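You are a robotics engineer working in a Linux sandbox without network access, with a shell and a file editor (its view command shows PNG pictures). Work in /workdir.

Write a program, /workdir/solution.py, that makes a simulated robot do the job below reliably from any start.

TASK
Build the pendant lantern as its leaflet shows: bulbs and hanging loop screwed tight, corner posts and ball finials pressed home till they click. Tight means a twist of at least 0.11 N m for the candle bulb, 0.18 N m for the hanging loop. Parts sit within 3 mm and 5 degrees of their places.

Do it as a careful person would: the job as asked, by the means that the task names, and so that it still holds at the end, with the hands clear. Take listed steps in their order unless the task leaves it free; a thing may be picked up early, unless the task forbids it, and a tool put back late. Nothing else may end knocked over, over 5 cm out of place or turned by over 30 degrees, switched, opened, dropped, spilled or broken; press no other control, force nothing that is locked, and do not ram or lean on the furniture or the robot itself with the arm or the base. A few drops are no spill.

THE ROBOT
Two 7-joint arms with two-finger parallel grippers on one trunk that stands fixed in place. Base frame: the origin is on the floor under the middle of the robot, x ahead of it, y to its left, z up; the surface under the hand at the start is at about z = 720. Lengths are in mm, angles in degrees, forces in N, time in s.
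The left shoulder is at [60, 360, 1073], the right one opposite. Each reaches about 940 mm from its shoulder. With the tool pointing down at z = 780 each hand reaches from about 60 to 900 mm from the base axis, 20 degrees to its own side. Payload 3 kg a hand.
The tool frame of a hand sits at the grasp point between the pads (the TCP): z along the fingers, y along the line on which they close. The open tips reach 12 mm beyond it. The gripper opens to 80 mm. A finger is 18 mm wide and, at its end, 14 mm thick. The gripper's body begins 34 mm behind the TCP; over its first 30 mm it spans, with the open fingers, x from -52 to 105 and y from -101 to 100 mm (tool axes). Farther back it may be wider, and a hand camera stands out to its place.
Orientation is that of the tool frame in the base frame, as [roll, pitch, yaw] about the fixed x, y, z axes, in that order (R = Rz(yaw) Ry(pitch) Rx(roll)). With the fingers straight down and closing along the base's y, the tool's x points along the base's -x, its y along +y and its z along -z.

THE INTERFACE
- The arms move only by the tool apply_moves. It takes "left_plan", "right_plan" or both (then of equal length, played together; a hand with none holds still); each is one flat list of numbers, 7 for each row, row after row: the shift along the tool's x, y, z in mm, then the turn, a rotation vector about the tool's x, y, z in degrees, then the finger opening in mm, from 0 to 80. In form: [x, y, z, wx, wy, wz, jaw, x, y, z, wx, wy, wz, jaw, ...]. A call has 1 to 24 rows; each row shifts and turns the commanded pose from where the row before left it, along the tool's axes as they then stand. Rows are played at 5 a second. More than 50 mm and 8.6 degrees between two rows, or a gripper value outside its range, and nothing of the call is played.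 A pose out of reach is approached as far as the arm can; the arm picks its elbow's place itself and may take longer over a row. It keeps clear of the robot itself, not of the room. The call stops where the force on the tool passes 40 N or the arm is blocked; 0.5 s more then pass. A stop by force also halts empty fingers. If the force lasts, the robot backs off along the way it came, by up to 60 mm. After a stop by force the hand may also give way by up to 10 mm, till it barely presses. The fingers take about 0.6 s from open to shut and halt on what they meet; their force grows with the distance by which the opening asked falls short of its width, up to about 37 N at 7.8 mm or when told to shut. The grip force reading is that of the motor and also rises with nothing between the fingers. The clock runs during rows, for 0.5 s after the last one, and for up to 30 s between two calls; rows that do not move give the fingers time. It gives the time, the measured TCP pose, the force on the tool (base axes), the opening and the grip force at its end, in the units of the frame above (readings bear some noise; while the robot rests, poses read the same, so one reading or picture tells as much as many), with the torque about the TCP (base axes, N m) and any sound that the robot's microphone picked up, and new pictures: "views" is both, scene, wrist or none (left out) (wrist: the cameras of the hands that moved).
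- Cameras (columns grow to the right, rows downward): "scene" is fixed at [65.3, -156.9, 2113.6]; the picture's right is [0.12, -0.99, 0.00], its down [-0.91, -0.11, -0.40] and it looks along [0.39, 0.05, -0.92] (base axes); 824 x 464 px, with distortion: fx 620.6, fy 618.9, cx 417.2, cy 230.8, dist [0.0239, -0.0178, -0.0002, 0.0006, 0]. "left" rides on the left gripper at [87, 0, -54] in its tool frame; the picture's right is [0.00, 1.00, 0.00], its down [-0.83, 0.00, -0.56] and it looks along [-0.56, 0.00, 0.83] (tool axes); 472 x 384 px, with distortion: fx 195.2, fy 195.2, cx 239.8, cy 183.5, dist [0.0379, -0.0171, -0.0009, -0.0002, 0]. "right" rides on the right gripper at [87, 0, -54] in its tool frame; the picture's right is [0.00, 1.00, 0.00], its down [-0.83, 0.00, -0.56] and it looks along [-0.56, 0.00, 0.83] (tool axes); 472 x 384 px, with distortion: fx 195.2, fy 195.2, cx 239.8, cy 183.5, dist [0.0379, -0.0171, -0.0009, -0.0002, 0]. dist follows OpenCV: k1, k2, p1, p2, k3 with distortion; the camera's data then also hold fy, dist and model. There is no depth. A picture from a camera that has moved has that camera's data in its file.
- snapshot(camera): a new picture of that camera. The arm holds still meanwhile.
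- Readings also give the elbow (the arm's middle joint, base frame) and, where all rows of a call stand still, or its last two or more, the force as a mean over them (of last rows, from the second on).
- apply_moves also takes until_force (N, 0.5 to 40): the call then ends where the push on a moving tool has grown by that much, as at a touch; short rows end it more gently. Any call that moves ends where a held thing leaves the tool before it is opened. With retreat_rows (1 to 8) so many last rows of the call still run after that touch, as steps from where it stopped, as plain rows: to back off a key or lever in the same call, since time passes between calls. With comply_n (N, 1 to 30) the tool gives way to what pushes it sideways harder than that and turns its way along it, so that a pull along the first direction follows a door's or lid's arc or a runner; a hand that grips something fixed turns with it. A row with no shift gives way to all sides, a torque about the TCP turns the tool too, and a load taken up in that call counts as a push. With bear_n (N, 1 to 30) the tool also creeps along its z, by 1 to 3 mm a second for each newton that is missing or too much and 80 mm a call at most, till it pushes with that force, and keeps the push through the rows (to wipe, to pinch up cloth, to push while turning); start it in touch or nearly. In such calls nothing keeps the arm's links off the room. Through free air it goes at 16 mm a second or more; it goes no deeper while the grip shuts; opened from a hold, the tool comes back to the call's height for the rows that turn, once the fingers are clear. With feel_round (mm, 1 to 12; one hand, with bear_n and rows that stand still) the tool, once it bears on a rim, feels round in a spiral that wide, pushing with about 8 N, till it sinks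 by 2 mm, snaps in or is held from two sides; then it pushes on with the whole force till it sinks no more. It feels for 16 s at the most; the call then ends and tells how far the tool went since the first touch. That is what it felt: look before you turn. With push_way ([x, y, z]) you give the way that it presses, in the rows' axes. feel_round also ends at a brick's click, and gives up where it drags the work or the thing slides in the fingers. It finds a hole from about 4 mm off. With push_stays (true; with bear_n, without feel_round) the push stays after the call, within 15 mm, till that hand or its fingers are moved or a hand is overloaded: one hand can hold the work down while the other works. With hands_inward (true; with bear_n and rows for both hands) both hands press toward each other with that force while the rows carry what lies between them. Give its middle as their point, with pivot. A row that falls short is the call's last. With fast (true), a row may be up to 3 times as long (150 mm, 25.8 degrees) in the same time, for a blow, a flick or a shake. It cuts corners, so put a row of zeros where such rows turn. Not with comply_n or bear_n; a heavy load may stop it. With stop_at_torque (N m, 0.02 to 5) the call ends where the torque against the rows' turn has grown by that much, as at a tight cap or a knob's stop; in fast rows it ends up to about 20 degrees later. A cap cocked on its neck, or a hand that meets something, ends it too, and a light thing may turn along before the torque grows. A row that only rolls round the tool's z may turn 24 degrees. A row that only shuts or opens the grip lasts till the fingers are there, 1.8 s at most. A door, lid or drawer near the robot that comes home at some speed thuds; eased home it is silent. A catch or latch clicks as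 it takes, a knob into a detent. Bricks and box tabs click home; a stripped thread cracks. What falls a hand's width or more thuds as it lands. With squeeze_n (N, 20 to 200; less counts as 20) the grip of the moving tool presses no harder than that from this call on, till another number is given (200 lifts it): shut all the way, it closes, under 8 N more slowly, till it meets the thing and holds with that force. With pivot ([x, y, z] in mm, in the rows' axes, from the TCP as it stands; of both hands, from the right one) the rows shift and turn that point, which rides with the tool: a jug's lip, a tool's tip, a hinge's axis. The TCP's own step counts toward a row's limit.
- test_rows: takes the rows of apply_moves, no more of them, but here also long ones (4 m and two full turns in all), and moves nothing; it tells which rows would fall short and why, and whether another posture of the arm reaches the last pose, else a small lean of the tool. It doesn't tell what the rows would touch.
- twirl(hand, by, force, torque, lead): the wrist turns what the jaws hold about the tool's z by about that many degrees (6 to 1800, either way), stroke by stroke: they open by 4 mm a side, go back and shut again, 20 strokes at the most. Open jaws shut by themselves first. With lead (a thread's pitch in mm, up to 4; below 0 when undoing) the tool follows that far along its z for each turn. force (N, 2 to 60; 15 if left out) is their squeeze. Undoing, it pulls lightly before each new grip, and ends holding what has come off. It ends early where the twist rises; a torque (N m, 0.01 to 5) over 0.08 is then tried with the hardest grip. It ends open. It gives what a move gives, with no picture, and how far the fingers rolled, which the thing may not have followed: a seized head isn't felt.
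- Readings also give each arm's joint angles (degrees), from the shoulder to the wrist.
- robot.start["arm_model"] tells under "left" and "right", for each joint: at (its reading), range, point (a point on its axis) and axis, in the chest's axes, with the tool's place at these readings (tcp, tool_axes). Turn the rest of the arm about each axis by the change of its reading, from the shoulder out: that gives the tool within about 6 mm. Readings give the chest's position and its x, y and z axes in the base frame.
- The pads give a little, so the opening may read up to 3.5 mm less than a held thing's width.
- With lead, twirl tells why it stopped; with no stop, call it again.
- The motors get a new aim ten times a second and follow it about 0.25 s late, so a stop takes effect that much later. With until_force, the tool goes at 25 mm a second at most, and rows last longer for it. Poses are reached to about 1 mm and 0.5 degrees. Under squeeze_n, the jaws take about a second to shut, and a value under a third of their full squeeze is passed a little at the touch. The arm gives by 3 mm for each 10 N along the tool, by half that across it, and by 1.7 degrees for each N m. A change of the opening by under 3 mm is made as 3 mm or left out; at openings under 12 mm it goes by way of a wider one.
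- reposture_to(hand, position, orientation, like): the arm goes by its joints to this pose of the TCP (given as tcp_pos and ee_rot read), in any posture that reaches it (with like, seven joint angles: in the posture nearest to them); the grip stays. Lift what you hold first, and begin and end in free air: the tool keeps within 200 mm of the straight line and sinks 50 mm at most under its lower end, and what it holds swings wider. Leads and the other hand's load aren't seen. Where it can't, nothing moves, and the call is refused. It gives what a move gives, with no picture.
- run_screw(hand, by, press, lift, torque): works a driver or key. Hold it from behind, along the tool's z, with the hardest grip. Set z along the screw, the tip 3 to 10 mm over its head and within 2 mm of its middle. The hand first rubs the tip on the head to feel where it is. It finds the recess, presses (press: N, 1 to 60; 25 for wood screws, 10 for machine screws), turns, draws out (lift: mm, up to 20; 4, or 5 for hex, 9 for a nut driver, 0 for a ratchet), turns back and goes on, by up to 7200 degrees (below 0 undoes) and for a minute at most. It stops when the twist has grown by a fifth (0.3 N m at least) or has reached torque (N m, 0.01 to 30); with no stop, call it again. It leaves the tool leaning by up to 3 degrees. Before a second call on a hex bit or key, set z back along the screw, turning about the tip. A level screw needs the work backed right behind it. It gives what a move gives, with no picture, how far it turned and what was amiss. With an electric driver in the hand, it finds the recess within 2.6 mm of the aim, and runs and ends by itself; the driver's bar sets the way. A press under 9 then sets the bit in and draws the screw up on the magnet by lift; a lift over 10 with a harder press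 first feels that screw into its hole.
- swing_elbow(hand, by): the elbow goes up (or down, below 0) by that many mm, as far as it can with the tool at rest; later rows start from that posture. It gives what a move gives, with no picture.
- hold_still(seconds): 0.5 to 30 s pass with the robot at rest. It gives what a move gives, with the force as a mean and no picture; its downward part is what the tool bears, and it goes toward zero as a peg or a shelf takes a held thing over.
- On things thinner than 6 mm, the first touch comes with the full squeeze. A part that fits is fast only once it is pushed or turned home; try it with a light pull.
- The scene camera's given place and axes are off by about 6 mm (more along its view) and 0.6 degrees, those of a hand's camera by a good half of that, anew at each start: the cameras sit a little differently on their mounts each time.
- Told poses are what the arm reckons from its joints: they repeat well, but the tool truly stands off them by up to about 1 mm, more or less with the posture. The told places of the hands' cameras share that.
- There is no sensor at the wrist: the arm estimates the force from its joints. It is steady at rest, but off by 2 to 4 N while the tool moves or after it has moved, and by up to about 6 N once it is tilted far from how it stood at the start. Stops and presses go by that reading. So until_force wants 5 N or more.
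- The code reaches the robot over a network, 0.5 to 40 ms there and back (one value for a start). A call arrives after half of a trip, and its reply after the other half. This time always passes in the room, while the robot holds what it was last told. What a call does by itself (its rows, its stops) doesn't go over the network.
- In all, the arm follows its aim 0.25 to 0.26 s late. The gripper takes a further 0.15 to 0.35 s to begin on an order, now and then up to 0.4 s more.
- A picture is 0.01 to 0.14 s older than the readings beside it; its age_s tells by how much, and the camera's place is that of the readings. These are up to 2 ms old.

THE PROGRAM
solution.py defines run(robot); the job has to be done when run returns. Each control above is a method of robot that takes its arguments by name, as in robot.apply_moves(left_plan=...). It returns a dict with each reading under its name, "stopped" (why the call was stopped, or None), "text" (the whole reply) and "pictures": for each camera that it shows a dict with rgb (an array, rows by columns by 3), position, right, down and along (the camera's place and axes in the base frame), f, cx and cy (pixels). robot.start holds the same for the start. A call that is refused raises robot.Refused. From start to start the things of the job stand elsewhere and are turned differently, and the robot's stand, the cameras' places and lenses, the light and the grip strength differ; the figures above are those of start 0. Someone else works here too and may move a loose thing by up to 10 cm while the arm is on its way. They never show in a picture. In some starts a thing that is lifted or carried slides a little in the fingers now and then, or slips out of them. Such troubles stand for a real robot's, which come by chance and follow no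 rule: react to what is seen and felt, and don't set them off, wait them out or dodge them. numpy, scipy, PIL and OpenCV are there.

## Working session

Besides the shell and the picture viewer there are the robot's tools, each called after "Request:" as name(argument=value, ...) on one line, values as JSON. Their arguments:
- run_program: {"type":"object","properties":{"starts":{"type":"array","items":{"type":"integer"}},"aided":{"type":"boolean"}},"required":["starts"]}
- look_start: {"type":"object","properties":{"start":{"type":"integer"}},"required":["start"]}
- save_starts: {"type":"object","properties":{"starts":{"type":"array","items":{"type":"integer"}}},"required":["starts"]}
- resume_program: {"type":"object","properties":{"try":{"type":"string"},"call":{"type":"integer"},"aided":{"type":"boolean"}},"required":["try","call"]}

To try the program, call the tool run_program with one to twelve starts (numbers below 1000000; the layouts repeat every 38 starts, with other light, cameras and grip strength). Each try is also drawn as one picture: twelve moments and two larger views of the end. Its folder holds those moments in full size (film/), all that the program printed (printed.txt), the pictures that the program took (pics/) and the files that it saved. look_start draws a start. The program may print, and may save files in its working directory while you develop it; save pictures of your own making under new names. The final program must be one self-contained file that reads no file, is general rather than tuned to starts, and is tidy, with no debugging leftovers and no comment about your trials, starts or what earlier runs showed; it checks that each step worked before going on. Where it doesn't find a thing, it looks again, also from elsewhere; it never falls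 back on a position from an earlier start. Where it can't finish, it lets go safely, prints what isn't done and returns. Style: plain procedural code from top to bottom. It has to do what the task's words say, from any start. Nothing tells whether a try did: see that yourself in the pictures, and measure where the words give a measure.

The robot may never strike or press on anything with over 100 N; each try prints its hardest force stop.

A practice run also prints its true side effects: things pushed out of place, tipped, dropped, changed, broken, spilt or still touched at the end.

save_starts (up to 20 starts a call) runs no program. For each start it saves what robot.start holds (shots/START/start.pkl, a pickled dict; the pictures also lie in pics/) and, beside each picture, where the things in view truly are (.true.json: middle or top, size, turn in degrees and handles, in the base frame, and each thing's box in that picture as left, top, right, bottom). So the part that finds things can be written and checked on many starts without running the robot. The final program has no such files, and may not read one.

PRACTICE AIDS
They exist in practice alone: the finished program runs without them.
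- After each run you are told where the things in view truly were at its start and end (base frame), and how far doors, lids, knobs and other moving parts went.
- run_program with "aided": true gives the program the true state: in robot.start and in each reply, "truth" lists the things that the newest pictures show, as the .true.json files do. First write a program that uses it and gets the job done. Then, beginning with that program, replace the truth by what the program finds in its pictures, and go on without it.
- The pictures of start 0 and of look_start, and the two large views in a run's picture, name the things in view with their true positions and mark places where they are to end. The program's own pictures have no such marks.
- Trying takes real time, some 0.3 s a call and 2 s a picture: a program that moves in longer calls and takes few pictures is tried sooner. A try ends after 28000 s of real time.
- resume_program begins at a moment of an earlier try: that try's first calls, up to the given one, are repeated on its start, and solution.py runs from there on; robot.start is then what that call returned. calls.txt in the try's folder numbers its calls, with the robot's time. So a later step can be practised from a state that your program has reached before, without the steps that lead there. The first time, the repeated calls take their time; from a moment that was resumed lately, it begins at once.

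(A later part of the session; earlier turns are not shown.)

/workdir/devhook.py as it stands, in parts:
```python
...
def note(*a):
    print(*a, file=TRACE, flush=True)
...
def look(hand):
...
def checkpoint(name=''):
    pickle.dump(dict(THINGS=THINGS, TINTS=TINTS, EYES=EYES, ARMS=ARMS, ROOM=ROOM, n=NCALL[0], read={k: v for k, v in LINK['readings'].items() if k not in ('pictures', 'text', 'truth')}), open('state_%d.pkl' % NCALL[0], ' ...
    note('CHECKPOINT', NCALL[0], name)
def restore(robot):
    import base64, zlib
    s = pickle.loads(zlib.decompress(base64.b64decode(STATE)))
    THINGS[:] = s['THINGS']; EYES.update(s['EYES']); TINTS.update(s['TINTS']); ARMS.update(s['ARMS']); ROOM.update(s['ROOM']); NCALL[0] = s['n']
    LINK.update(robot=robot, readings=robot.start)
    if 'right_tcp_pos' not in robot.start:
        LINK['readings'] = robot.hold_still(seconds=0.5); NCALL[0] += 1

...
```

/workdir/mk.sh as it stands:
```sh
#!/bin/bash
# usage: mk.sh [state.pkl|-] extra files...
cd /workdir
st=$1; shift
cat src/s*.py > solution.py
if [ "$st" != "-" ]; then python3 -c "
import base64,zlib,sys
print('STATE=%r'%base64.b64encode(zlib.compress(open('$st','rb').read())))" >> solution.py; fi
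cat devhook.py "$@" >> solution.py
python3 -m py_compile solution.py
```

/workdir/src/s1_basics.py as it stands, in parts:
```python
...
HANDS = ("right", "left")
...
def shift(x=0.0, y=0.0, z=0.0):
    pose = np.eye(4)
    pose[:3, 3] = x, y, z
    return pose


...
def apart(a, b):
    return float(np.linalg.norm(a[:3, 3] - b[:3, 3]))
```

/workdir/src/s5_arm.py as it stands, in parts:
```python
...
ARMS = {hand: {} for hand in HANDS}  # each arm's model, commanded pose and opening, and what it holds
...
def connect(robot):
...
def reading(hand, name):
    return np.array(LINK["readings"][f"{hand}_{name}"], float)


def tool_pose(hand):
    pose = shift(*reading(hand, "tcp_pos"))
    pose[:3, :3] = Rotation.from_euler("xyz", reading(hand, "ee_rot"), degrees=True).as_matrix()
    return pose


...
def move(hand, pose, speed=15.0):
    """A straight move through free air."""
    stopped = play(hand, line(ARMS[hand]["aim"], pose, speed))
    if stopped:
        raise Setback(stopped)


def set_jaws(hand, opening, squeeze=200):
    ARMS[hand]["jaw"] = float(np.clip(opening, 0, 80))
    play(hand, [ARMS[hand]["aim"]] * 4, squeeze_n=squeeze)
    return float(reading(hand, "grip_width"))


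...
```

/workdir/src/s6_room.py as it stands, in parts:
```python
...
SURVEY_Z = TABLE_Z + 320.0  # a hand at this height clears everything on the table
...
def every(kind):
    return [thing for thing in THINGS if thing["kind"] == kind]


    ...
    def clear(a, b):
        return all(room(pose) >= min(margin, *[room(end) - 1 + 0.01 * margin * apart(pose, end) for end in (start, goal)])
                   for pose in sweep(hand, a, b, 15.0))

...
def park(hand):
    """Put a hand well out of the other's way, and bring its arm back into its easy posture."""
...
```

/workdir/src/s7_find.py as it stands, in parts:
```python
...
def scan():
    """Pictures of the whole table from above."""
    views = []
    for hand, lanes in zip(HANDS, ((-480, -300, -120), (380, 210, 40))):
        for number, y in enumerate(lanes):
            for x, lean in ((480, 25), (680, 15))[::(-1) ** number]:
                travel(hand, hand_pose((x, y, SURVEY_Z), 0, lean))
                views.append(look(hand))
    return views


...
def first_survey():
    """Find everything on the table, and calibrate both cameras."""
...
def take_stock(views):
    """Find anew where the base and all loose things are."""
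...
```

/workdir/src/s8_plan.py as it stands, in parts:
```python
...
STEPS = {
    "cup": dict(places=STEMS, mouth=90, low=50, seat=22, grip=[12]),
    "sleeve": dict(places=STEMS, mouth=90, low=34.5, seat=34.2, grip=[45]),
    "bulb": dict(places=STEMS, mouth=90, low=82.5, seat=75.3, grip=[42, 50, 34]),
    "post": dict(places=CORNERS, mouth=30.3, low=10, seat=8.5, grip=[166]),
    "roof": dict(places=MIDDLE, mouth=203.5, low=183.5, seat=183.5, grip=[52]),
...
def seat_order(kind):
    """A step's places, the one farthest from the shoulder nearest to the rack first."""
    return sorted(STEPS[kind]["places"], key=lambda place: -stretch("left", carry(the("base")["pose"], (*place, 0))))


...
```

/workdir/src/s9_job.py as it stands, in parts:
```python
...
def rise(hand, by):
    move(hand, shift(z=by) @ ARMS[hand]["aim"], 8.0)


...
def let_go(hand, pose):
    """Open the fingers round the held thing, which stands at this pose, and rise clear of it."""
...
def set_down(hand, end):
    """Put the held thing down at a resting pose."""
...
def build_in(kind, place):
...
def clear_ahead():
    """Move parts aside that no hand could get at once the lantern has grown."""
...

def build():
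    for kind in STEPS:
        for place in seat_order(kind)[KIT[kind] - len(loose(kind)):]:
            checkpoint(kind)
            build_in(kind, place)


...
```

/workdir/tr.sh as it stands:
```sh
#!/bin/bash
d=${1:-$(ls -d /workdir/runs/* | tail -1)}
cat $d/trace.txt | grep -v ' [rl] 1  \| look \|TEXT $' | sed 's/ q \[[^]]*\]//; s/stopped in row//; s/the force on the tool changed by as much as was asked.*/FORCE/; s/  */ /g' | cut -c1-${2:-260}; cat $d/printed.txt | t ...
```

```bash
cd /workdir && python3 - <<'EOF'
s=open('src/s9_job.py').read()
a=s.index('def build():')
s=s[:a]+'''def to_do():
    """The kinds and places that are still empty, in the leaflet's order."""
    return [(kind, place) for kind in STEPS for place in seat_order(kind)
            if not any(thing["seat"] is not None and np.allclose(thing["seat"][:2, 3], place, atol=5) for thing in every(kind))]


def free_hand(hand):
    """After a setback, put back what the hand still holds and lift it clear."""
    arm, width = ARMS[hand], float(reading(hand, "grip_width"))
    thing = arm["load"]
    if thing is None or width < 4:
        arm["load"] = None
        set_jaws(hand, max(arm["jaw"], width + 10 * (arm["jaw"] == 0)))
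        if arm["aim"][2, 3] < SURVEY_Z:
            rise(hand, 20)
    elif apart(tool_pose(hand) @ thing["grip"], thing["pose"]) < 8:
        let_go(hand, thing["pose"])
    else:
        rise(hand, 20)
        set_down(hand, thing["pose"])


def build(surveyed=False):
    """Work through the leaflet. After a setback, look the table over and try again."""
    setbacks, unsure = 0, not surveyed
    while setbacks < 4 and (unsure or to_do()):
        try:
            if unsure:
                for hand in HANDS:
                    free_hand(hand)
                if surveyed:
                    take_stock(scan())
                else:
                    first_survey()
                surveyed = True
                checkpoint('surveyed')
                clear_ahead()
                unsure = False
            checkpoint(to_do()[0][0])
            build_in(*to_do()[0])
            setbacks = 0
        except Setback as setback:
            print(f"Setback: {setback}.")
            note('SETBACK', setback, [f.name for f in traceback.extract_tb(setback.__traceback__)])
            setbacks, unsure = setbacks + 1, True


def run(robot):
    if "STATE" in globals():
        restore(robot)
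        build(True)
    else:
        connect(robot)
        for hand in HANDS:
            move(hand, shift(z=max(SURVEY_Z - ARMS[hand]["aim"][2, 3], 0) + 2) @ ARMS[hand]["aim"], 30.0)
        build()
    for hand in HANDS:
        park(hand)
'''
open('src/s9_job.py','w').write(s)
s=open('src/s7_find.py').read()
s=s.replace('''                views.append(look(hand))
    return views''','''                if ARMS[hand]["jaw"] < 80:
                    set_jaws(hand, 80)
                views.append(look(hand))
    return views''')
open('src/s7_find.py','w').write(s)
EOF
./mk.sh -; ./tr.sh | tail -22
```

```text
#67 t118 r 24 [ 584.5 -163.2 828. ] [58.4 -0. -0.3] F [-1.3 -0.3 0.1] w 58.0 0.1 
#68 t122 r 16 [ 527.2 -241.5 779.2] [ 0.2 -0.1 0.2] F [-0.9 0.2 -0.5] w 58.0 0.0 
    build()
    ~~~~~^^
  File "solution.py", line 1583, in build
    build_in(kind, place)
    ~~~~~~~~^^^^^^^^^^^^^
  File "solution.py", line 1557, in build_in
    thing, hand = bring(kind, place)
                  ~~~~~^^^^^^^^^^^^^
  File "solution.py", line 1548, in bring
    if transfer(*plan):
       ~~~~~~~~^^^^^^^
  File "solution.py", line 1522, in transfer
    if not take(thing, hand, grip):
           ~~~~^^^^^^^^^^^^^^^^^^^
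  File "solution.py", line 1344, in take
    look_again(thing, look(hand))
    ~~~~~~~~~~^^^^^^^^^^^^^^^^^^^
  File "solution.py", line 1311, in look_again
    raise Setback(f"a {kind} is no longer where it was")
<run_path>.Setback: a cup is no longer where it was
```

Request:
run_program(starts=[6], aided=true)

```text
start 6: the program ran to its end; ended at 1125 s after 745 calls; force stops 0; side effects: none; picture: runs/025_start6/film.png
truly, at the start (base frame, mm): lantern base middle [675.0, -68.0, 765.0], turned 5.0 degrees; drip cup middle [526.0, -241.0, 726.0], turned 144.0 degrees; candle sleeve middle [614.0, -234.0, 747.0], turned 143.0 degrees; drip cup middle [429.0, -279.0, 726.0], turned -2.0 degrees; candle sleeve middle [724.0, -244.0, 747.0], turned 50.0 degrees; drip cup middle [462.0, -414.0, 726.0], turned 103.0 degrees; candle sleeve middle [704.0, -474.0, 747.0], turned -172.0 degrees; lantern roof middle [600.0, 161.0, 756.0], turned -83.0 degrees; crown collar middle [518.0, -135.0, 726.0], turned -61.0 degrees; candle bulb middle [744.0, -394.0, 736.0], turned 61.0 degrees; candle bulb middle [759.0, -337.0, 736.0], turned 166.0 degrees; candle bulb middle [480.0, -313.0, 736.0], turned -169.0 degrees; corner post middle [586.0, 341.0, 825.0], turned -95.0 degrees; ball finial middle [472.0, -14.0, 729.0], turned 101.0 degrees; corner post middle [642.0, 336.0, 825.0], turned -95.0 degrees; ball finial middle [449.0, -220.0, 729.0], turned 176.0 degrees
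truly, at the end (base frame, mm): lantern base middle [675.0, -68.0, 765.0], turned 5.0 degrees; drip cup middle [708.0, -83.0, 748.0], turned 150.0 degrees; candle sleeve middle [671.0, -31.0, 781.0], turned 147.0 degrees; drip cup middle [672.0, -31.0, 748.0], turned -11.0 degrees; candle sleeve middle [645.0, -90.0, 781.0], turned 50.0 degrees; drip cup middle [644.0, -90.0, 748.0], turned 108.0 degrees; candle sleeve middle [708.0, -85.0, 781.0], turned -166.0 degrees; lantern roof middle [600.0, 161.0, 756.0], turned -83.0 degrees; crown collar middle [518.0, -135.0, 726.0], turned -61.0 degrees; candle bulb middle [644.0, -90.0, 844.0], turned 175.0 degrees; candle bulb middle [708.0, -84.0, 844.0], turned -171.0 degrees; candle bulb middle [671.0, -32.0, 844.0], turned 103.0 degrees; corner post middle [754.0, -134.0, 826.0], turned -85.0 degrees; ball finial middle [472.0, -14.0, 729.0], turned 101.0 degrees; corner post middle [567.0, -215.0, 726.0], turned -62.0 degrees; ball finial middle [449.0, -220.0, 729.0], turned 176.0 degrees
Setback: the sleeve does not go onto its place.
Setback: the post did not click.
Setback: the base is not to be seen.
Setback: the base is not to be seen.
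Setback: the base is not to be seen.
```

```bash
cd /workdir && cat > ev.sh <<'EOF'
#!/bin/bash
# events only
d=${1:-$(ls -d /workdir/runs/* | tail -1)}
grep -v '^#\|stroke\|CHECKPOINT' $d/trace.txt | sed 's/  */ /g; s/\[ /[/g; s/ \]/]/g' | cut -c1-${2:-170}
EOF
chmod +x ev.sh; ./ev.sh | grep -v 'fit cup' | head -120
```

```text
 fit base first_survey moved [3.8 -1. -0.] [-0. 0. 0.] agree 0.80 ERR [5.6 -2.3 1.] tilt 0.0/0.0
 fit base first_survey moved [0. 0. 0.] [0. 0. -0.] agree 0.81 ERR [5.6 -2.3 1.] tilt 0.0/0.0
 fit roof calibrate moved [-5.5 2.5 0.] [0. -0. 0.2] agree 0.97 ERR [0.5 0.7 -0.5] tilt 0.0/0.0
 fit base calibrate moved [-5.3 2.1 -0.] [-0. 0. -0.] agree 0.84 ERR [0.3 -0.2 1.] tilt 0.0/0.0
 fit base take_stock moved [-0.2 -0. -0.] [-0. 0. 0.1] agree 0.83 ERR [0.1 -0.2 1.] tilt 0.0/0.0
PLAN cup right [526.5 -241.6 720.] tilt 0.0 dir -55 yaw -0.0 pick [-0. 0. 0.] to [708.7 -83.8 770.] [5.2 -0. -0.]
 fit base sight_mouth moved [0.3 -0. -0.2] [0. -0. -0.1] agree 0.93 ERR [0.5 -0.2 0.8] tilt 0.1/0.0
 fit base sight_mouth moved [0.2 -0.2 0.1] [0.1 -0. 0.] agree 0.90 ERR [0.3 -0.4 1.1] tilt 0.1/0.0
 SEAT cup [-0.1 0.4 1.1] 0.75
PLAN cup right [462.8 -414.7 720.] tilt 0.0 dir 14 yaw 0.0 pick [30. 0. 0.] to [644.9 -89.5 770.] [35.2 -0. 0.]
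 fit base sight_mouth moved [0.3 -0. -0.2] [0. -0. -0.1] agree 0.83 ERR [0.4 -0.2 0.8] tilt 0.0/0.0
 fit base sight_mouth moved [0.4 0.1 -0.2] [0. -0. -0.1] agree 0.84 ERR [0.5 -0.2 0.8] tilt 0.0/0.0
 SEAT cup [-0.2 -0.8 0.4] 0.72
PLAN cup left [429.6 -279.1 720.] tilt 0.0 dir 118 yaw 0.0 pick [15. -0. -0.] to [671.8 -31.4 770.] [5.2 -0. 0.]
 fit base sight_mouth moved [0.3 0.8 -0.6] [0.2 0. 0.1] agree 0.82 ERR [0.4 0.6 0.4] tilt 0.2/0.0
 fit base sight_mouth moved [0.3 1.1 -0.6] [0.2 0.1 0.1] agree 0.80 ERR [0.4 0.9 0.4] tilt 0.2/0.0
 SEAT cup [-0.3 1.3 0.5] 0.78
PLAN sleeve right [705.4 -475.1 720.] tilt 0.0 dir -100 yaw 0.0 pick [120. -0. -0.] to [708.7 -83.8 754.5] [125.2 -0. 0.]
 fit sleeve look_again moved [-0.5 0.4 0.] [0. -0. -0.] agree 0.96 ERR [0.9 -0.7 0.5] tilt 0.0/0.0
 fit sleeve check_load moved [-0.4 0.9 0.1] [0.5 0.3 0.] agree 0.83 ERR [0.3 -0.5 0.2] tilt 0.4/0.0
 fit sleeve check_load moved [-0. 0.1 -0.1] [-0.3 -0.2 0.] agree 0.92 ERR [0.3 0.4 0.1] tilt 0.1/0.0
 fit base sight_mouth moved [0.5 -0.2 -0.1] [-0.1 -0.1 -0.1] agree 0.76 ERR [0.6 -0.4 0.9] tilt 0.2/0.0
 fit sleeve check_load moved [-0.2 0.2 -0.1] [0.1 0.2 -0.] agree 0.89 ERR [0.7 0.8 -0.4] tilt 0.1/0.0
 fit base sight_mouth moved [0.5 0.2 0.3] [-0.1 -0.1 -0.1] agree 0.74 ERR [0.6 -0. 1.3] tilt 0.2/0.0
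 fit sleeve check_seat moved [0.2 -0.9 0.2] [0.1 -0. 0.] agree 0.98 ERR [0.9 -0.6 0.9] tilt 0.1/0.0
 SEAT sleeve [0.2 -0.8 0.2] 0.98
PLAN sleeve right [724.4 -244.9 720.] tilt 0.0 dir 44 yaw -0.0 pick [30. 0. -0.] to [644.9 -89.5 754.5] [35.2 -0. 0.]
 fit sleeve look_again moved [-0.3 0.1 0.] [0. -0. 0.] agree 0.94 ERR [0.1 -0.8 0.5] tilt 0.0/0.0
 fit sleeve check_load moved [0.8 0.3 0.2] [0.2 -0.5 -0.] agree 0.85 ERR [1.8 -0.1 -0.1] tilt 0.4/0.0
 fit sleeve check_load moved [-1.3 -1. 1.6] [0.9 -1.1 0.] agree 0.54 ERR [-0.3 -0.5 1.9] tilt 1.7/0.0
 fit base sight_mouth moved [0.4 -0.2 -0.3] [0.1 -0. -0.] agree 0.75 ERR [0.5 -0.4 0.7] tilt 0.1/0.0
 fit sleeve check_load moved [-0.6 -0.4 0.6] [0.2 -0.5 0.] agree 0.62 ERR [-0.8 -0.9 2.4] tilt 0.7/2.0
 fit base sight_mouth moved [0.2 -0.1 -0.1] [0. 0. -0.] agree 0.80 ERR [0.4 -0.3 0.9] tilt 0.0/0.0
SETBACK the sleeve does not go onto its place ['build', 'build_in', 'bring', 'transfer', 'insert']
 fit base take_stock moved [-0.1 0.3 -0.] [-0. 0. -0.] agree 0.75 ERR [0. 0. 1.] tilt 0.0/0.0
PLAN sleeve right [723.1 -245.3 720.] tilt 0.0 dir 36 yaw -0.0 pick [30. 0. -0.] to [644.8 -89.3 754.5] [35.2 -0. 0.]
 fit sleeve look_again moved [0.4 -0.2 0.] [-0. -0. 0.] agree 0.98 ERR [0.6 -0.5 0.5] tilt 0.0/0.0
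 fit sleeve check_load moved [0.5 0.1 -0.2] [0.1 -0.1 0.] agree 0.90 ERR [1. 0.3 -0.4] tilt 0.1/0.0
 fit sleeve check_load moved [-0.3 -0.1 0.2] [0.2 0.1 0.] agree 0.59 ERR [0.7 0.2 0.3] tilt 0.2/0.0
 fit base sight_mouth moved [0.5 -0.2 -0.2] [-0. -0. -0.] agree 0.77 ERR [0.5 -0.2 0.8] tilt 0.0/0.0
 fit sleeve check_load moved [0. 0. -0.1] [-0.1 0.2 -0.] agree 0.69 ERR [0.8 0.1 -0.5] tilt 0.2/0.0
 fit base sight_mouth moved [0.4 -0.4 0.1] [-0. 0. -0.] agree 0.78 ERR [0.5 -0.3 1.1] tilt 0.0/0.0
 fit sleeve check_seat moved [-0. -0.9 0.6] [0. 0. 0.] agree 0.97 ERR [-0.2 -1.2 1.3] tilt 0.0/0.0
 SEAT sleeve [-0. -0.9 0.6] 0.97
PLAN sleeve right [614.6 -234.3 720.] tilt 0.0 dir -106 yaw 0.0 pick [30. -0. 0.] to [671.7 -31.1 754.5] [35.2 -0. 0.]
 fit sleeve look_again moved [0.1 -0.2 0.] [-0. -0. -0.] agree 0.95 ERR [0.7 -0.5 0.5] tilt 0.0/0.0
 fit sleeve check_load moved [0.8 0.3 -0.4] [-0.1 0. 0.] agree 0.93 ERR [1.7 -0. -0.5] tilt 0.1/0.0
 fit sleeve check_load moved [0. -0. 0.] [-0.1 0.1 0.] agree 0.78 ERR [1. 0. -0.] tilt 0.2/0.0
 fit base sight_mouth moved [0.3 0.1 -0.3] [-0. -0.1 -0.] agree 0.78 ERR [0.3 0.2 0.7] tilt 0.1/0.0
 fit sleeve check_load moved [-0. -0. -0.] [-0.1 0.1 0.] agree 0.79 ERR [1. 0.1 -1.] tilt 0.3/0.0
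 fit base sight_mouth moved [0.3 0.2 -0.6] [-0. -0.2 -0.] agree 0.78 ERR [0.3 0.2 0.4] tilt 0.2/0.0
 fit sleeve check_seat moved [-0.3 -0.5 0.5] [0.1 0. 0.] agree 1.00 ERR [0.4 -0.6 1.2] tilt 0.1/0.0
 SEAT sleeve [-0.3 -0.4 0.5] 1.00
PLAN bulb right [769.8 -298.1 735.9] tilt 90.5 dir -103 yaw -13.5 pick [76.5 -0.5 -0.] to [708.6 -83.5 802.5] [-85.1 90. -0.]
 fit bulb look_again moved [0. 0.8 0.] [0.8 -0.2 0.] agree 0.98 ERR [0.8 -1.9 -0.4] tilt 91.3/90.0
 fit bulb look_again moved [-0.5 -1.6 0.] [-14.2 -0.5 0.] agree 0.56 ERR [0.3 -4.3 -0.4] tilt 76.3/90.0
 fit bulb check_load moved [-0.1 -0.6 0.7] [-1.5 -0.1 0.] agree 0.85 ERR [-0.6 -2.4 0.5] tilt 89.9/90.0
 fit bulb check_load moved [0.1 0. 0.1] [0.8 -0. -0.] agree 0.74 ERR [0.5 -0.5 1.8] tilt 0.7/0.0
 fit base sight_mouth moved [0.4 -0.9 -0.3] [-0. -0. -0.] agree 1.00 ERR [0.4 -0.9 0.7] tilt 0.1/0.0
 fit bulb check_load moved [-0. -0. 0.3] [-0.6 -0. 0.] agree 0.74 ERR [0.9 -0.5 1.7] tilt 0.3/0.0
 fit base sight_mouth moved [0.5 -0.7 -0.3] [-0. -0. -0.1] agree 1.00 ERR [0.5 -0.7 0.7] tilt 0.0/0.0
 fit bulb look_again moved [-1.5 0.1 0.] [0. 0. 0.] agree 0.83 ERR [-0.4 -0.1 1.] tilt 0.0/0.0
 felt 0.29
 turned 96 True zero 0.29
 fit bulb check_seat moved [0.7 -0.2 7.3] [-0.1 0. -0.] agree 0.79 ERR [1.3 0.3 1.3] tilt 0.1/0.0
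 SEAT bulb [0.8 -0.2 7.3] 0.79
PLAN bulb right [781. -413.6 735.8] tilt 90.4 dir 152 yaw -118.0 pick [-28. -0.4 0.] to [644.8 -89.3 802.5] [-99.8 90. 0.]
 fit bulb look_again moved [0.9 0.6 0.] [0.8 -0.3 0.] agree 0.87 ERR [-0.8 0.1 -0.4] tilt 91.2/90.0
 fit bulb look_again moved [-1.2 1.7 0.] [-12.6 -0.9 -0.1] agree 0.65 ERR [-2.9 1.2 -0.4] tilt 77.8/90.0
 fit bulb check_load moved [-0.3 -0.1 0.7] [-0.3 -0.2 0.] agree 0.87 ERR [-0.8 -0. 0.7] tilt 90.8/90.0
 fit bulb check_load moved [-0.1 -0.2 0.5] [-0.9 -0.1 0.] agree 0.83 ERR [0.3 -1.3 1.7] tilt 0.8/1.0
 fit base sight_mouth moved [-0. -1.3 -0.2] [-0. 0. -0.4] agree 0.96 ERR [-0. -1.2 0.8] tilt 0.0/0.0
 fit bulb check_load moved [-0. -0.1 0.4] [-0.7 -0.1 0.] agree 0.70 ERR [0.1 -1.2 2.6] tilt 0.8/0.0
 fit base sight_mouth moved [-0.2 -1.3 -0.2] [-0. 0. -0.4] agree 0.97 ERR [-0.2 -1.2 0.8] tilt 0.0/0.0
 fit bulb look_again moved [-0.2 -0.2 0.] [-0. 0. 0.] agree 0.92 ERR [-0.7 -0.5 1.1] tilt 0.0/0.0
 felt 0.29
 turned 96 True zero 0.20
 fit bulb check_seat moved [0.2 -0. 7.1] [0. 0. -0.] agree 0.97 ERR [0. 0.7 1.1] tilt 0.0/0.0
 SEAT bulb [0.2 -0.1 7.1] 0.97
PLAN bulb right [484.6 -273.2 740.3] tilt 96.9 dir -96 yaw -5.6 pick [84.4 -21.9 -0.] to [671.7 -31.1 802.5] [140.2 75. 0.]
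 fit bulb look_again moved [-0.1 0.4 0.] [0.9 -0.2 0.] agree 0.88 ERR [0.4 -2. -0.8] tilt 97.8/97.0
 fit bulb look_again moved [0.3 4.8 0.1] [-6.8 -0.1 0.] agree 0.42 ERR [0.8 2.3 -0.8] tilt 90.1/97.0
 fit bulb check_load moved [0. -1.1 0.7] [-0.9 0. 0.] agree 0.72 ERR [-0.2 -2.9 1.] tilt 97.0/97.0
 fit bulb check_load moved [0.2 -0.1 0.6] [-0.9 -0.1 0.] agree 0.75 ERR [-0.4 0.4 2.9] tilt 0.9/0.0
 fit base sight_mouth moved [0. -0.5 -0.1] [0. -0. -0.1] agree 0.97 ERR [0.1 0.6 0.9] tilt 0.0/0.0
 fit bulb check_load moved [0. -0. 0.2] [-0.1 -0.1 0.] agree 0.75 ERR [0. -0.1 2.9] tilt 0.3/1.0
 fit base sight_mouth moved [0.1 -0.6 -0.3] [0. -0. -0.2] agree 0.93 ERR [0.2 0.5 0.7] tilt 0.0/0.0
 fit bulb look_again moved [-0.5 1.4 0.] [-0. 0. 0.] agree 0.93 ERR [-0.5 1.7 1.] tilt 0.0/0.0
 felt 0.27
 turned 60 True zero 0.28
 fit bulb check_seat moved [0.4 -0.1 7.6] [-0. -0. -0.] agree 0.93 ERR [1.1 0.8 1.7] tilt 0.1/0.0
 SEAT bulb [0.4 -0.2 7.6] 0.93
PLAN post left [587. 340.1 728.] tilt 0.2 dir 105 yaw -3.8 pick [-183.8 25.1 0.2] to [754.3 -134.1 730.] [-174.8 25. -0.]
 fit post look_again moved [0. 1.1 -0.] [-0.2 0. -0.5] agree 1.00 ERR [0.9 0.6 0.3] tilt 0.4/0.0
 fit post check_load moved [-0.1 0. -0.1] [-0.3 0. -0.] agree 0.95 ERR [0.6 1.9 -0.2] tilt 0.6/0.0
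 fit post check_load moved [-0.1 -0. -0.] [0. -0.6 0.] agree 0.44 ERR [0.2 1. -0.6] tilt 0.5/0.0
 fit base sight_mouth moved [-1.3 -0.5 -0.3] [-0.1 -0. -0.4] agree 0.65 ERR [-1.2 -0.4 0.7] tilt 0.1/0.0
 fit post check_load moved [-0.2 0. 0.] [0. 0. 0.] agree 0.49 ERR [0. 0.8 -0.5] tilt 0.2/1.0
 fit base sight_mouth moved [0.1 -1.1 -0.6] [-0.1 0. 0.1] agree 0.82 ERR [0.1 -1.1 0.4] tilt 0.1/0.0
 fit post check_seat moved [0.1 0.2 -0.6] [-0.1 0. -0.4] agree 0.33 ERR [0.4 0.1 -0.9] tilt 0.1/0.0
 SEAT post [0.1 0. -0.6] 0.33
PLAN post left [699. 331.3 728.] tilt 0.2 dir -138 yaw -7.8 pick [-7.8 -0.1 0.1] to [741.2 11.3 730.] [5.2 -0. -0.]
 fit post look_again moved [0. -0.1 -0.] [0. 0. 2.1] agree 0.88 
 fit post check_load moved [0.2 0.1 0.] [0.3 0. -0.1] agree 0.97 
 fit post check_load moved [0.1 0. -0.] [0. 0. 0.] agree 0.77 
 fit base sight_mouth moved [0.1 0.4 -0.3] [0. 0. -0.] agree 1.00 ERR [0.1 0.4 0.7] tilt 0.0/0.0
 fit post check_load moved [0.1 0. 0.] [-0. -0.2 0.] agree 0.73 
 fit base sight_mouth moved [-0.2 0.7 -0.2] [-0. 0. -0.1] agree 1.00 ERR [-0.1 0.7 0.8] tilt 0.0/0.0
 fit post check_seat moved [0.1 -0. -0.5] [0.1 0. -0.1] agree 0.78 
 SEAT post [0. 0.2 -0.5] 0.78
PLAN post left [644.2 336.4 728.] tilt 0.5 dir -142 yaw -9.3 pick [-9.3 -0.3 0.4] to [608.9 -147.2 730.] [5.2 -0. -0.]
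 fit post look_again moved [-0.1 -0.1 -0.] [-0.2 0.3 2.9] agree 0.90 ERR [1.4 0.8 0.3] tilt 0.1/0.0
 fit post check_load moved [0.1 -0. 0.] [0.2 0.2 -0.] agree 0.89 ERR [1.7 1. -0.1] tilt 0.6/0.0
 fit post check_load moved [-1.7 -0.2 -0.5] [-0.3 9.7 0.1] agree 0.29 ERR [-0.2 -0.4 -0.3] tilt 9.9/0.0
 fit base sight_mouth moved [-0.4 0.2 -0.1] [-0. 0. 0.1] agree 0.88 ERR [-0.4 0.3 0.9] tilt 0.0/0.0
 fit post check_load moved [-1.5 -0.4 -0.4] [-0.4 8.3 0.1] agree 0.33 ERR [-0.1 -0.4 -0.4] tilt 8.5/0.0
 fit base sight_mouth moved [-0.3 0.3 -0.1] [0. 0.1 0.1] agree 0.91 ERR [-0.3 0.3 0.9] tilt 0.1/0.0
SETBACK the post did not click ['build', 'build_in']
SETBACK the base is not to be seen ['build', 'take_stock']
SETBACK the base is not to be seen ['build', 'take_stock']
```

```bash
cd /workdir && f=runs/025_start6/trace.txt; n=$(grep -n 'tilt 0.7/2.0' $f | cut -d: -f1); sed -n "$((n-9)),$((n+14))p" $f | sed 's/ q \[[^]]*\]//; s/stopped in row//; s/the force on the tool changed by as much as was asked.*/FORCE/; s/  */ /g' | cut -c1-170; grep -n -B3 -A1 'felt' $f | head -12| sed 's/ q \[[^]]*\]//; s/  */ /g' | cut -c1-170;  grep 'stroke' $f; n=$(grep -n 'tilt 9.9/0.0' $f | cut -d: -f1); sed -n "$((n-3)),$((n+22))p" $f | sed 's/ q \[[^]]*\]//; s/stopped in row//; s/the force on the tool changed by as much as was asked.*/FORCE/; s/  */ /g' | cut -c1-170
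```

```text
 fit sleeve check_load moved [0.8 0.3 0.2] [ 0.2 -0.5 -0. ] agree 0.85 ERR [ 1.8 -0.1 -0.1] tilt 0.4/0.0
#176 t299 r 15 [644.5 -90.7 871.3] [35.1 0.3 0.1] F [-1.6 0.4 0.2] w 23.9 27.4 
#177 t300 r 1 [644.5 -90.7 871.3] [35.1 0.3 -0. ] F [-1.5 0.5 0.3] w 23.9 27.9 
#178 look 42 ['bring', 'transfer', 'insert']
 fit sleeve check_load moved [-1.3 -1. 1.6] [ 0.9 -1.1 0. ] agree 0.54 ERR [-0.3 -0.5 1.9] tilt 1.7/0.0
 fit base sight_mouth moved [ 0.4 -0.2 -0.3] [ 0.1 -0. -0. ] agree 0.75 ERR [ 0.5 -0.4 0.7] tilt 0.1/0.0
#179 t301 r 4 {'until_force': 7.0} [645.9 -88.4 861.2] [35. 1.9 0. ] F [-1.1 0.4 0.3] w 23.9 28.1 
#180 t302 r 1 [646. -88.5 861.1] [35. 1.9 0. ] F [-1. 0.2 0. ] w 23.9 28.1 
#181 look 43 ['bring', 'transfer', 'insert']
 fit sleeve check_load moved [-0.6 -0.4 0.6] [ 0.2 -0.5 0. ] agree 0.62 ERR [-0.8 -0.9 2.4] tilt 0.7/2.0
 fit base sight_mouth moved [ 0.2 -0.1 -0.1] [ 0. 0. -0.] agree 0.80 ERR [ 0.4 -0.3 0.9] tilt 0.0/0.0
#182 t303 r 2 {'until_force': 7.0} [647. -88.5 856.3] [35. 2.4 -0.3] F [-1.4 0.5 0.2] w 23.9 28.2 
#183 t305 r 7 {'until_force': 7.0} [646.9 -88.4 847. ] [35. 2.3 -0.3] F [-1.8 1. -0.1] w 23.9 28.3 
#184 t307 r 13 {'until_force': 7.0} [646.8 -88.6 825.9] [35. 2.5 -0.2] F [-2.9 -0.4 -0.3] w 23.9 28.4 8 (right hand): FORCE
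#185 t308 r 5 [646.9 -88.3 857.9] [35. 2.6 -0.2] F [-0.5 0.5 -0.4] w 23.9 28.7 
#186 t309 r 1 [646.2 -88. 856.1] [35.1 2.6 -0.2] F [-1.1 0.6 -0.2] w 23.9 27.9 
#187 t311 r 7 {'until_force': 7.0} [646.8 -87.9 846.4] [35. 2.5 -0.2] F [-2.1 0.4 -0.3] w 23.9 28.3 
#188 t313 r 13 {'until_force': 7.0} [646.4 -88.1 823.8] [35.1 2.5 -0.2] F [-1.8 0.3 -0.2] w 23.9 28.0 8 (right hand): FORCE
#189 t314 r 5 [646.1 -88.2 858.4] [35. 2.6 -0.2] F [-1.5 0.2 -0.7] w 23.9 27.8 
#190 t315 r 1 [648.5 -87.6 856.1] [35. 2.6 -0.2] F [-1.5 0.1 -0.6] w 23.9 28.3 
#191 t317 r 7 {'until_force': 7.0} [648.6 -87.2 855.2] [35.1 2.6 -0.2] F [-1.3 -0.1 -0.2] w 23.7 27.9 5 (right hand): FORCE
#192 t318 r 1 [648.7 -87.4 858.5] [35. 2.5 -0.2] F [-1.1 0. -0.4] w 23.7 28.1 
#193 t318 r 2 [647.9 -89.4 856.2] [35.1 2.8 0.2] F [-1.1 0.4 -0.6] w 23.7 27.9 
#194 t320 r 7 {'until_force': 7.0} [647.8 -89.4 855.8] [35.1 2.8 0.2] F [-1.1 0.2 -0.7] w 23.7 28.2 4 (right hand): FORCE
467-#378 t594 r hold_still {'seconds': 0.5} [708.9 -83.5 856.4] [101.9 -0.3 -0.2] F [1.1 3.5 0.3] w 30.2 28.5 
468-#379 t595 r hold_still {'seconds': 0.5} [708.9 -83.4 856.4] [101.9 -0.3 -0.2] F [1. 3.1 0.3] w 30.2 28.5 
469-#380 t596 r hold_still {'seconds': 0.5} [708.9 -83.5 856.4] [101.8 -0.3 -0.1] F [0.3 2.6 0.2] w 30.2 27.9 
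470: felt 0.29
471-#381 t597 r 4 {'squeeze_n': 200} [708.5 -84.4 856.5] [101.8 -0.3 -0.1] F [-0.9 0.2 0.1] w 39.3 0.0 
--
529-#424 t676 r hold_still {'seconds': 0.5} [644.7 -89.2 855.6] [124. -0.2 -0.1] F [1.1 3.1 1.3] w 30.4 28.0 
530-#425 t677 r hold_still {'seconds': 0.5} [644.7 -89.2 855.6] [124. -0.2 -0.1] F [0.8 3. 1.2] w 30.4 28.4 
531-#426 t678 r hold_still {'seconds': 0.5} [644.7 -89.2 855.6] [124. -0.2 -0.1] F [1.3 3.5 1.3] w 30.4 27.7 
532: felt 0.29
533-#427 t679 r 4 {'squeeze_n': 200} [644.3 -90.4 857. ] [123.5 -0.2 -0.1] F [-0.7 -0.2 1.1] w 39.5 0.1 
--
   stroke 102 [-9.  2. 29.]
   stroke 124 [-9. -2. 28.]
   stroke 63 [17. -1. 26.]
#544 t871 l 9 [ 607.8 -147.1 931.7] [ 5.1 -0.1 -0.1] F [ 0.8 1.4 -0.1] w 12.0 28.0 
#545 t872 l 1 [ 607.9 -147.1 931.9] [ 5.1 -0.1 -0.1] F [ 0.8 1.4 -0.2] w 12.0 27.8 
#546 look 96 ['bring', 'transfer', 'insert']
 fit post check_load moved [-1.7 -0.2 -0.5] [-0.3 9.7 0.1] agree 0.29 ERR [-0.2 -0.4 -0.3] tilt 9.9/0.0
 fit base sight_mouth moved [-0.4 0.2 -0.1] [-0. 0. 0.1] agree 0.88 ERR [-0.4 0.3 0.9] tilt 0.0/0.0
#547 t873 l 3 {'until_force': 7.0} [ 608. -146.5 923.2] [ 5.5 -0.1 -0.1] F [1.5 0.5 0.6] w 12.0 28.4 
#548 t874 l 1 [ 607.8 -146.9 923.8] [ 5.6 -0.1 -0.1] F [1.1 0.5 0.1] w 12.0 28.6 
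#549 look 97 ['bring', 'transfer', 'insert']
 fit post check_load moved [-1.5 -0.4 -0.4] [-0.4 8.3 0.1] agree 0.33 ERR [-0.1 -0.4 -0.4] tilt 8.5/0.0
 fit base sight_mouth moved [-0.3 0.3 -0.1] [0. 0.1 0.1] agree 0.91 ERR [-0.3 0.3 0.9] tilt 0.1/0.0
#550 t875 l 4 {'until_force': 7.0} [ 599.1 -147.9 919.7] [ 5.2 -8.5 0.3] F [ 0.1 0.6 -0.6] w 12.0 27.5 
#551 t877 l 7 {'until_force': 7.0} [ 598.9 -148.2 915.8] [ 5.1 -8.4 0.3] F [ 1.4 0.6 -0.3] w 12.0 27.8 7 (left hand): FORCE
#552 t878 l 1 [ 599.2 -147.7 921.9] [ 5.2 -8.4 0.3] F [ 1.4 0.9 -1.3] w 12.0 28.2 
#553 t878 l 1 [ 597.8 -147.5 919.8] [ 5.2 -8.9 0.1] F [ 0.5 0.8 -0.1] w 12.0 27.8 
#554 t881 l 7 {'until_force': 7.0} [ 598.5 -147.8 915.7] [ 5.2 -8.9 0.1] F [ 1.9 1. -0.1] w 12.0 27.7 7 (left hand): FORCE
#555 t881 l 1 [ 598.4 -147.7 921.6] [ 5.2 -8.8 0.1] F [ 1. 0.5 -0.5] w 12.0 28.1 
#556 t882 l 1 [ 600.7 -147.2 919.4] [ 5.2 -8.3 0.3] F [0.2 0.9 0.1] w 12.0 27.8 
#557 t884 l 7 {'until_force': 7.0} [ 600.5 -148.1 915.6] [ 5.2 -8.4 0.3] F [ 0.9 0.7 -0.1] w 12.0 28.5 7 (left hand): FORCE
#558 t885 l 1 [ 600.2 -147.9 921.9] [ 5.2 -8.3 0.3] F [2.5 0.8 0.1] w 12.0 27.8 
#559 t886 l 1 [ 598.8 -148.8 920.5] [ 5.2 -8.9 0.1] F [ 1.5 1.4 -0.3] w 12.0 27.9 
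#560 t888 l 7 {'until_force': 7.0} [ 598.4 -148.8 915.7] [ 5.2 -8.8 0.1] F [1.3 0.8 1.5] w 12.0 27.6 7 (left hand): FORCE
#561 t888 l 1 [ 598.6 -148.6 921.5] [ 5.2 -8.8 0.1] F [1.7 1.2 0.5] w 12.0 28.3 
#562 t889 l 2 [ 599.9 -146.1 919.5] [ 5.1 -8.3 0.3] F [1.1 1.2 0.2] w 12.0 27.8 
#563 t891 l 7 {'until_force': 7.0} [ 599.9 -146.9 916. ] [ 5.2 -8.4 0.3] F [0.2 1.3 0.9] w 12.0 27.8 7 (left hand): FORCE
#564 t892 l 1 [ 599.8 -146.4 921.9] [ 5.1 -8.3 0.3] F [ 0.8 0.8 -0.3] w 12.0 27.8 
#565 t893 l 1 [ 600.7 -148.3 920.3] [ 4.8 -8.5 -0.2] F [ 1.5 2.1 -1.1] w 12.0 28.5 
```

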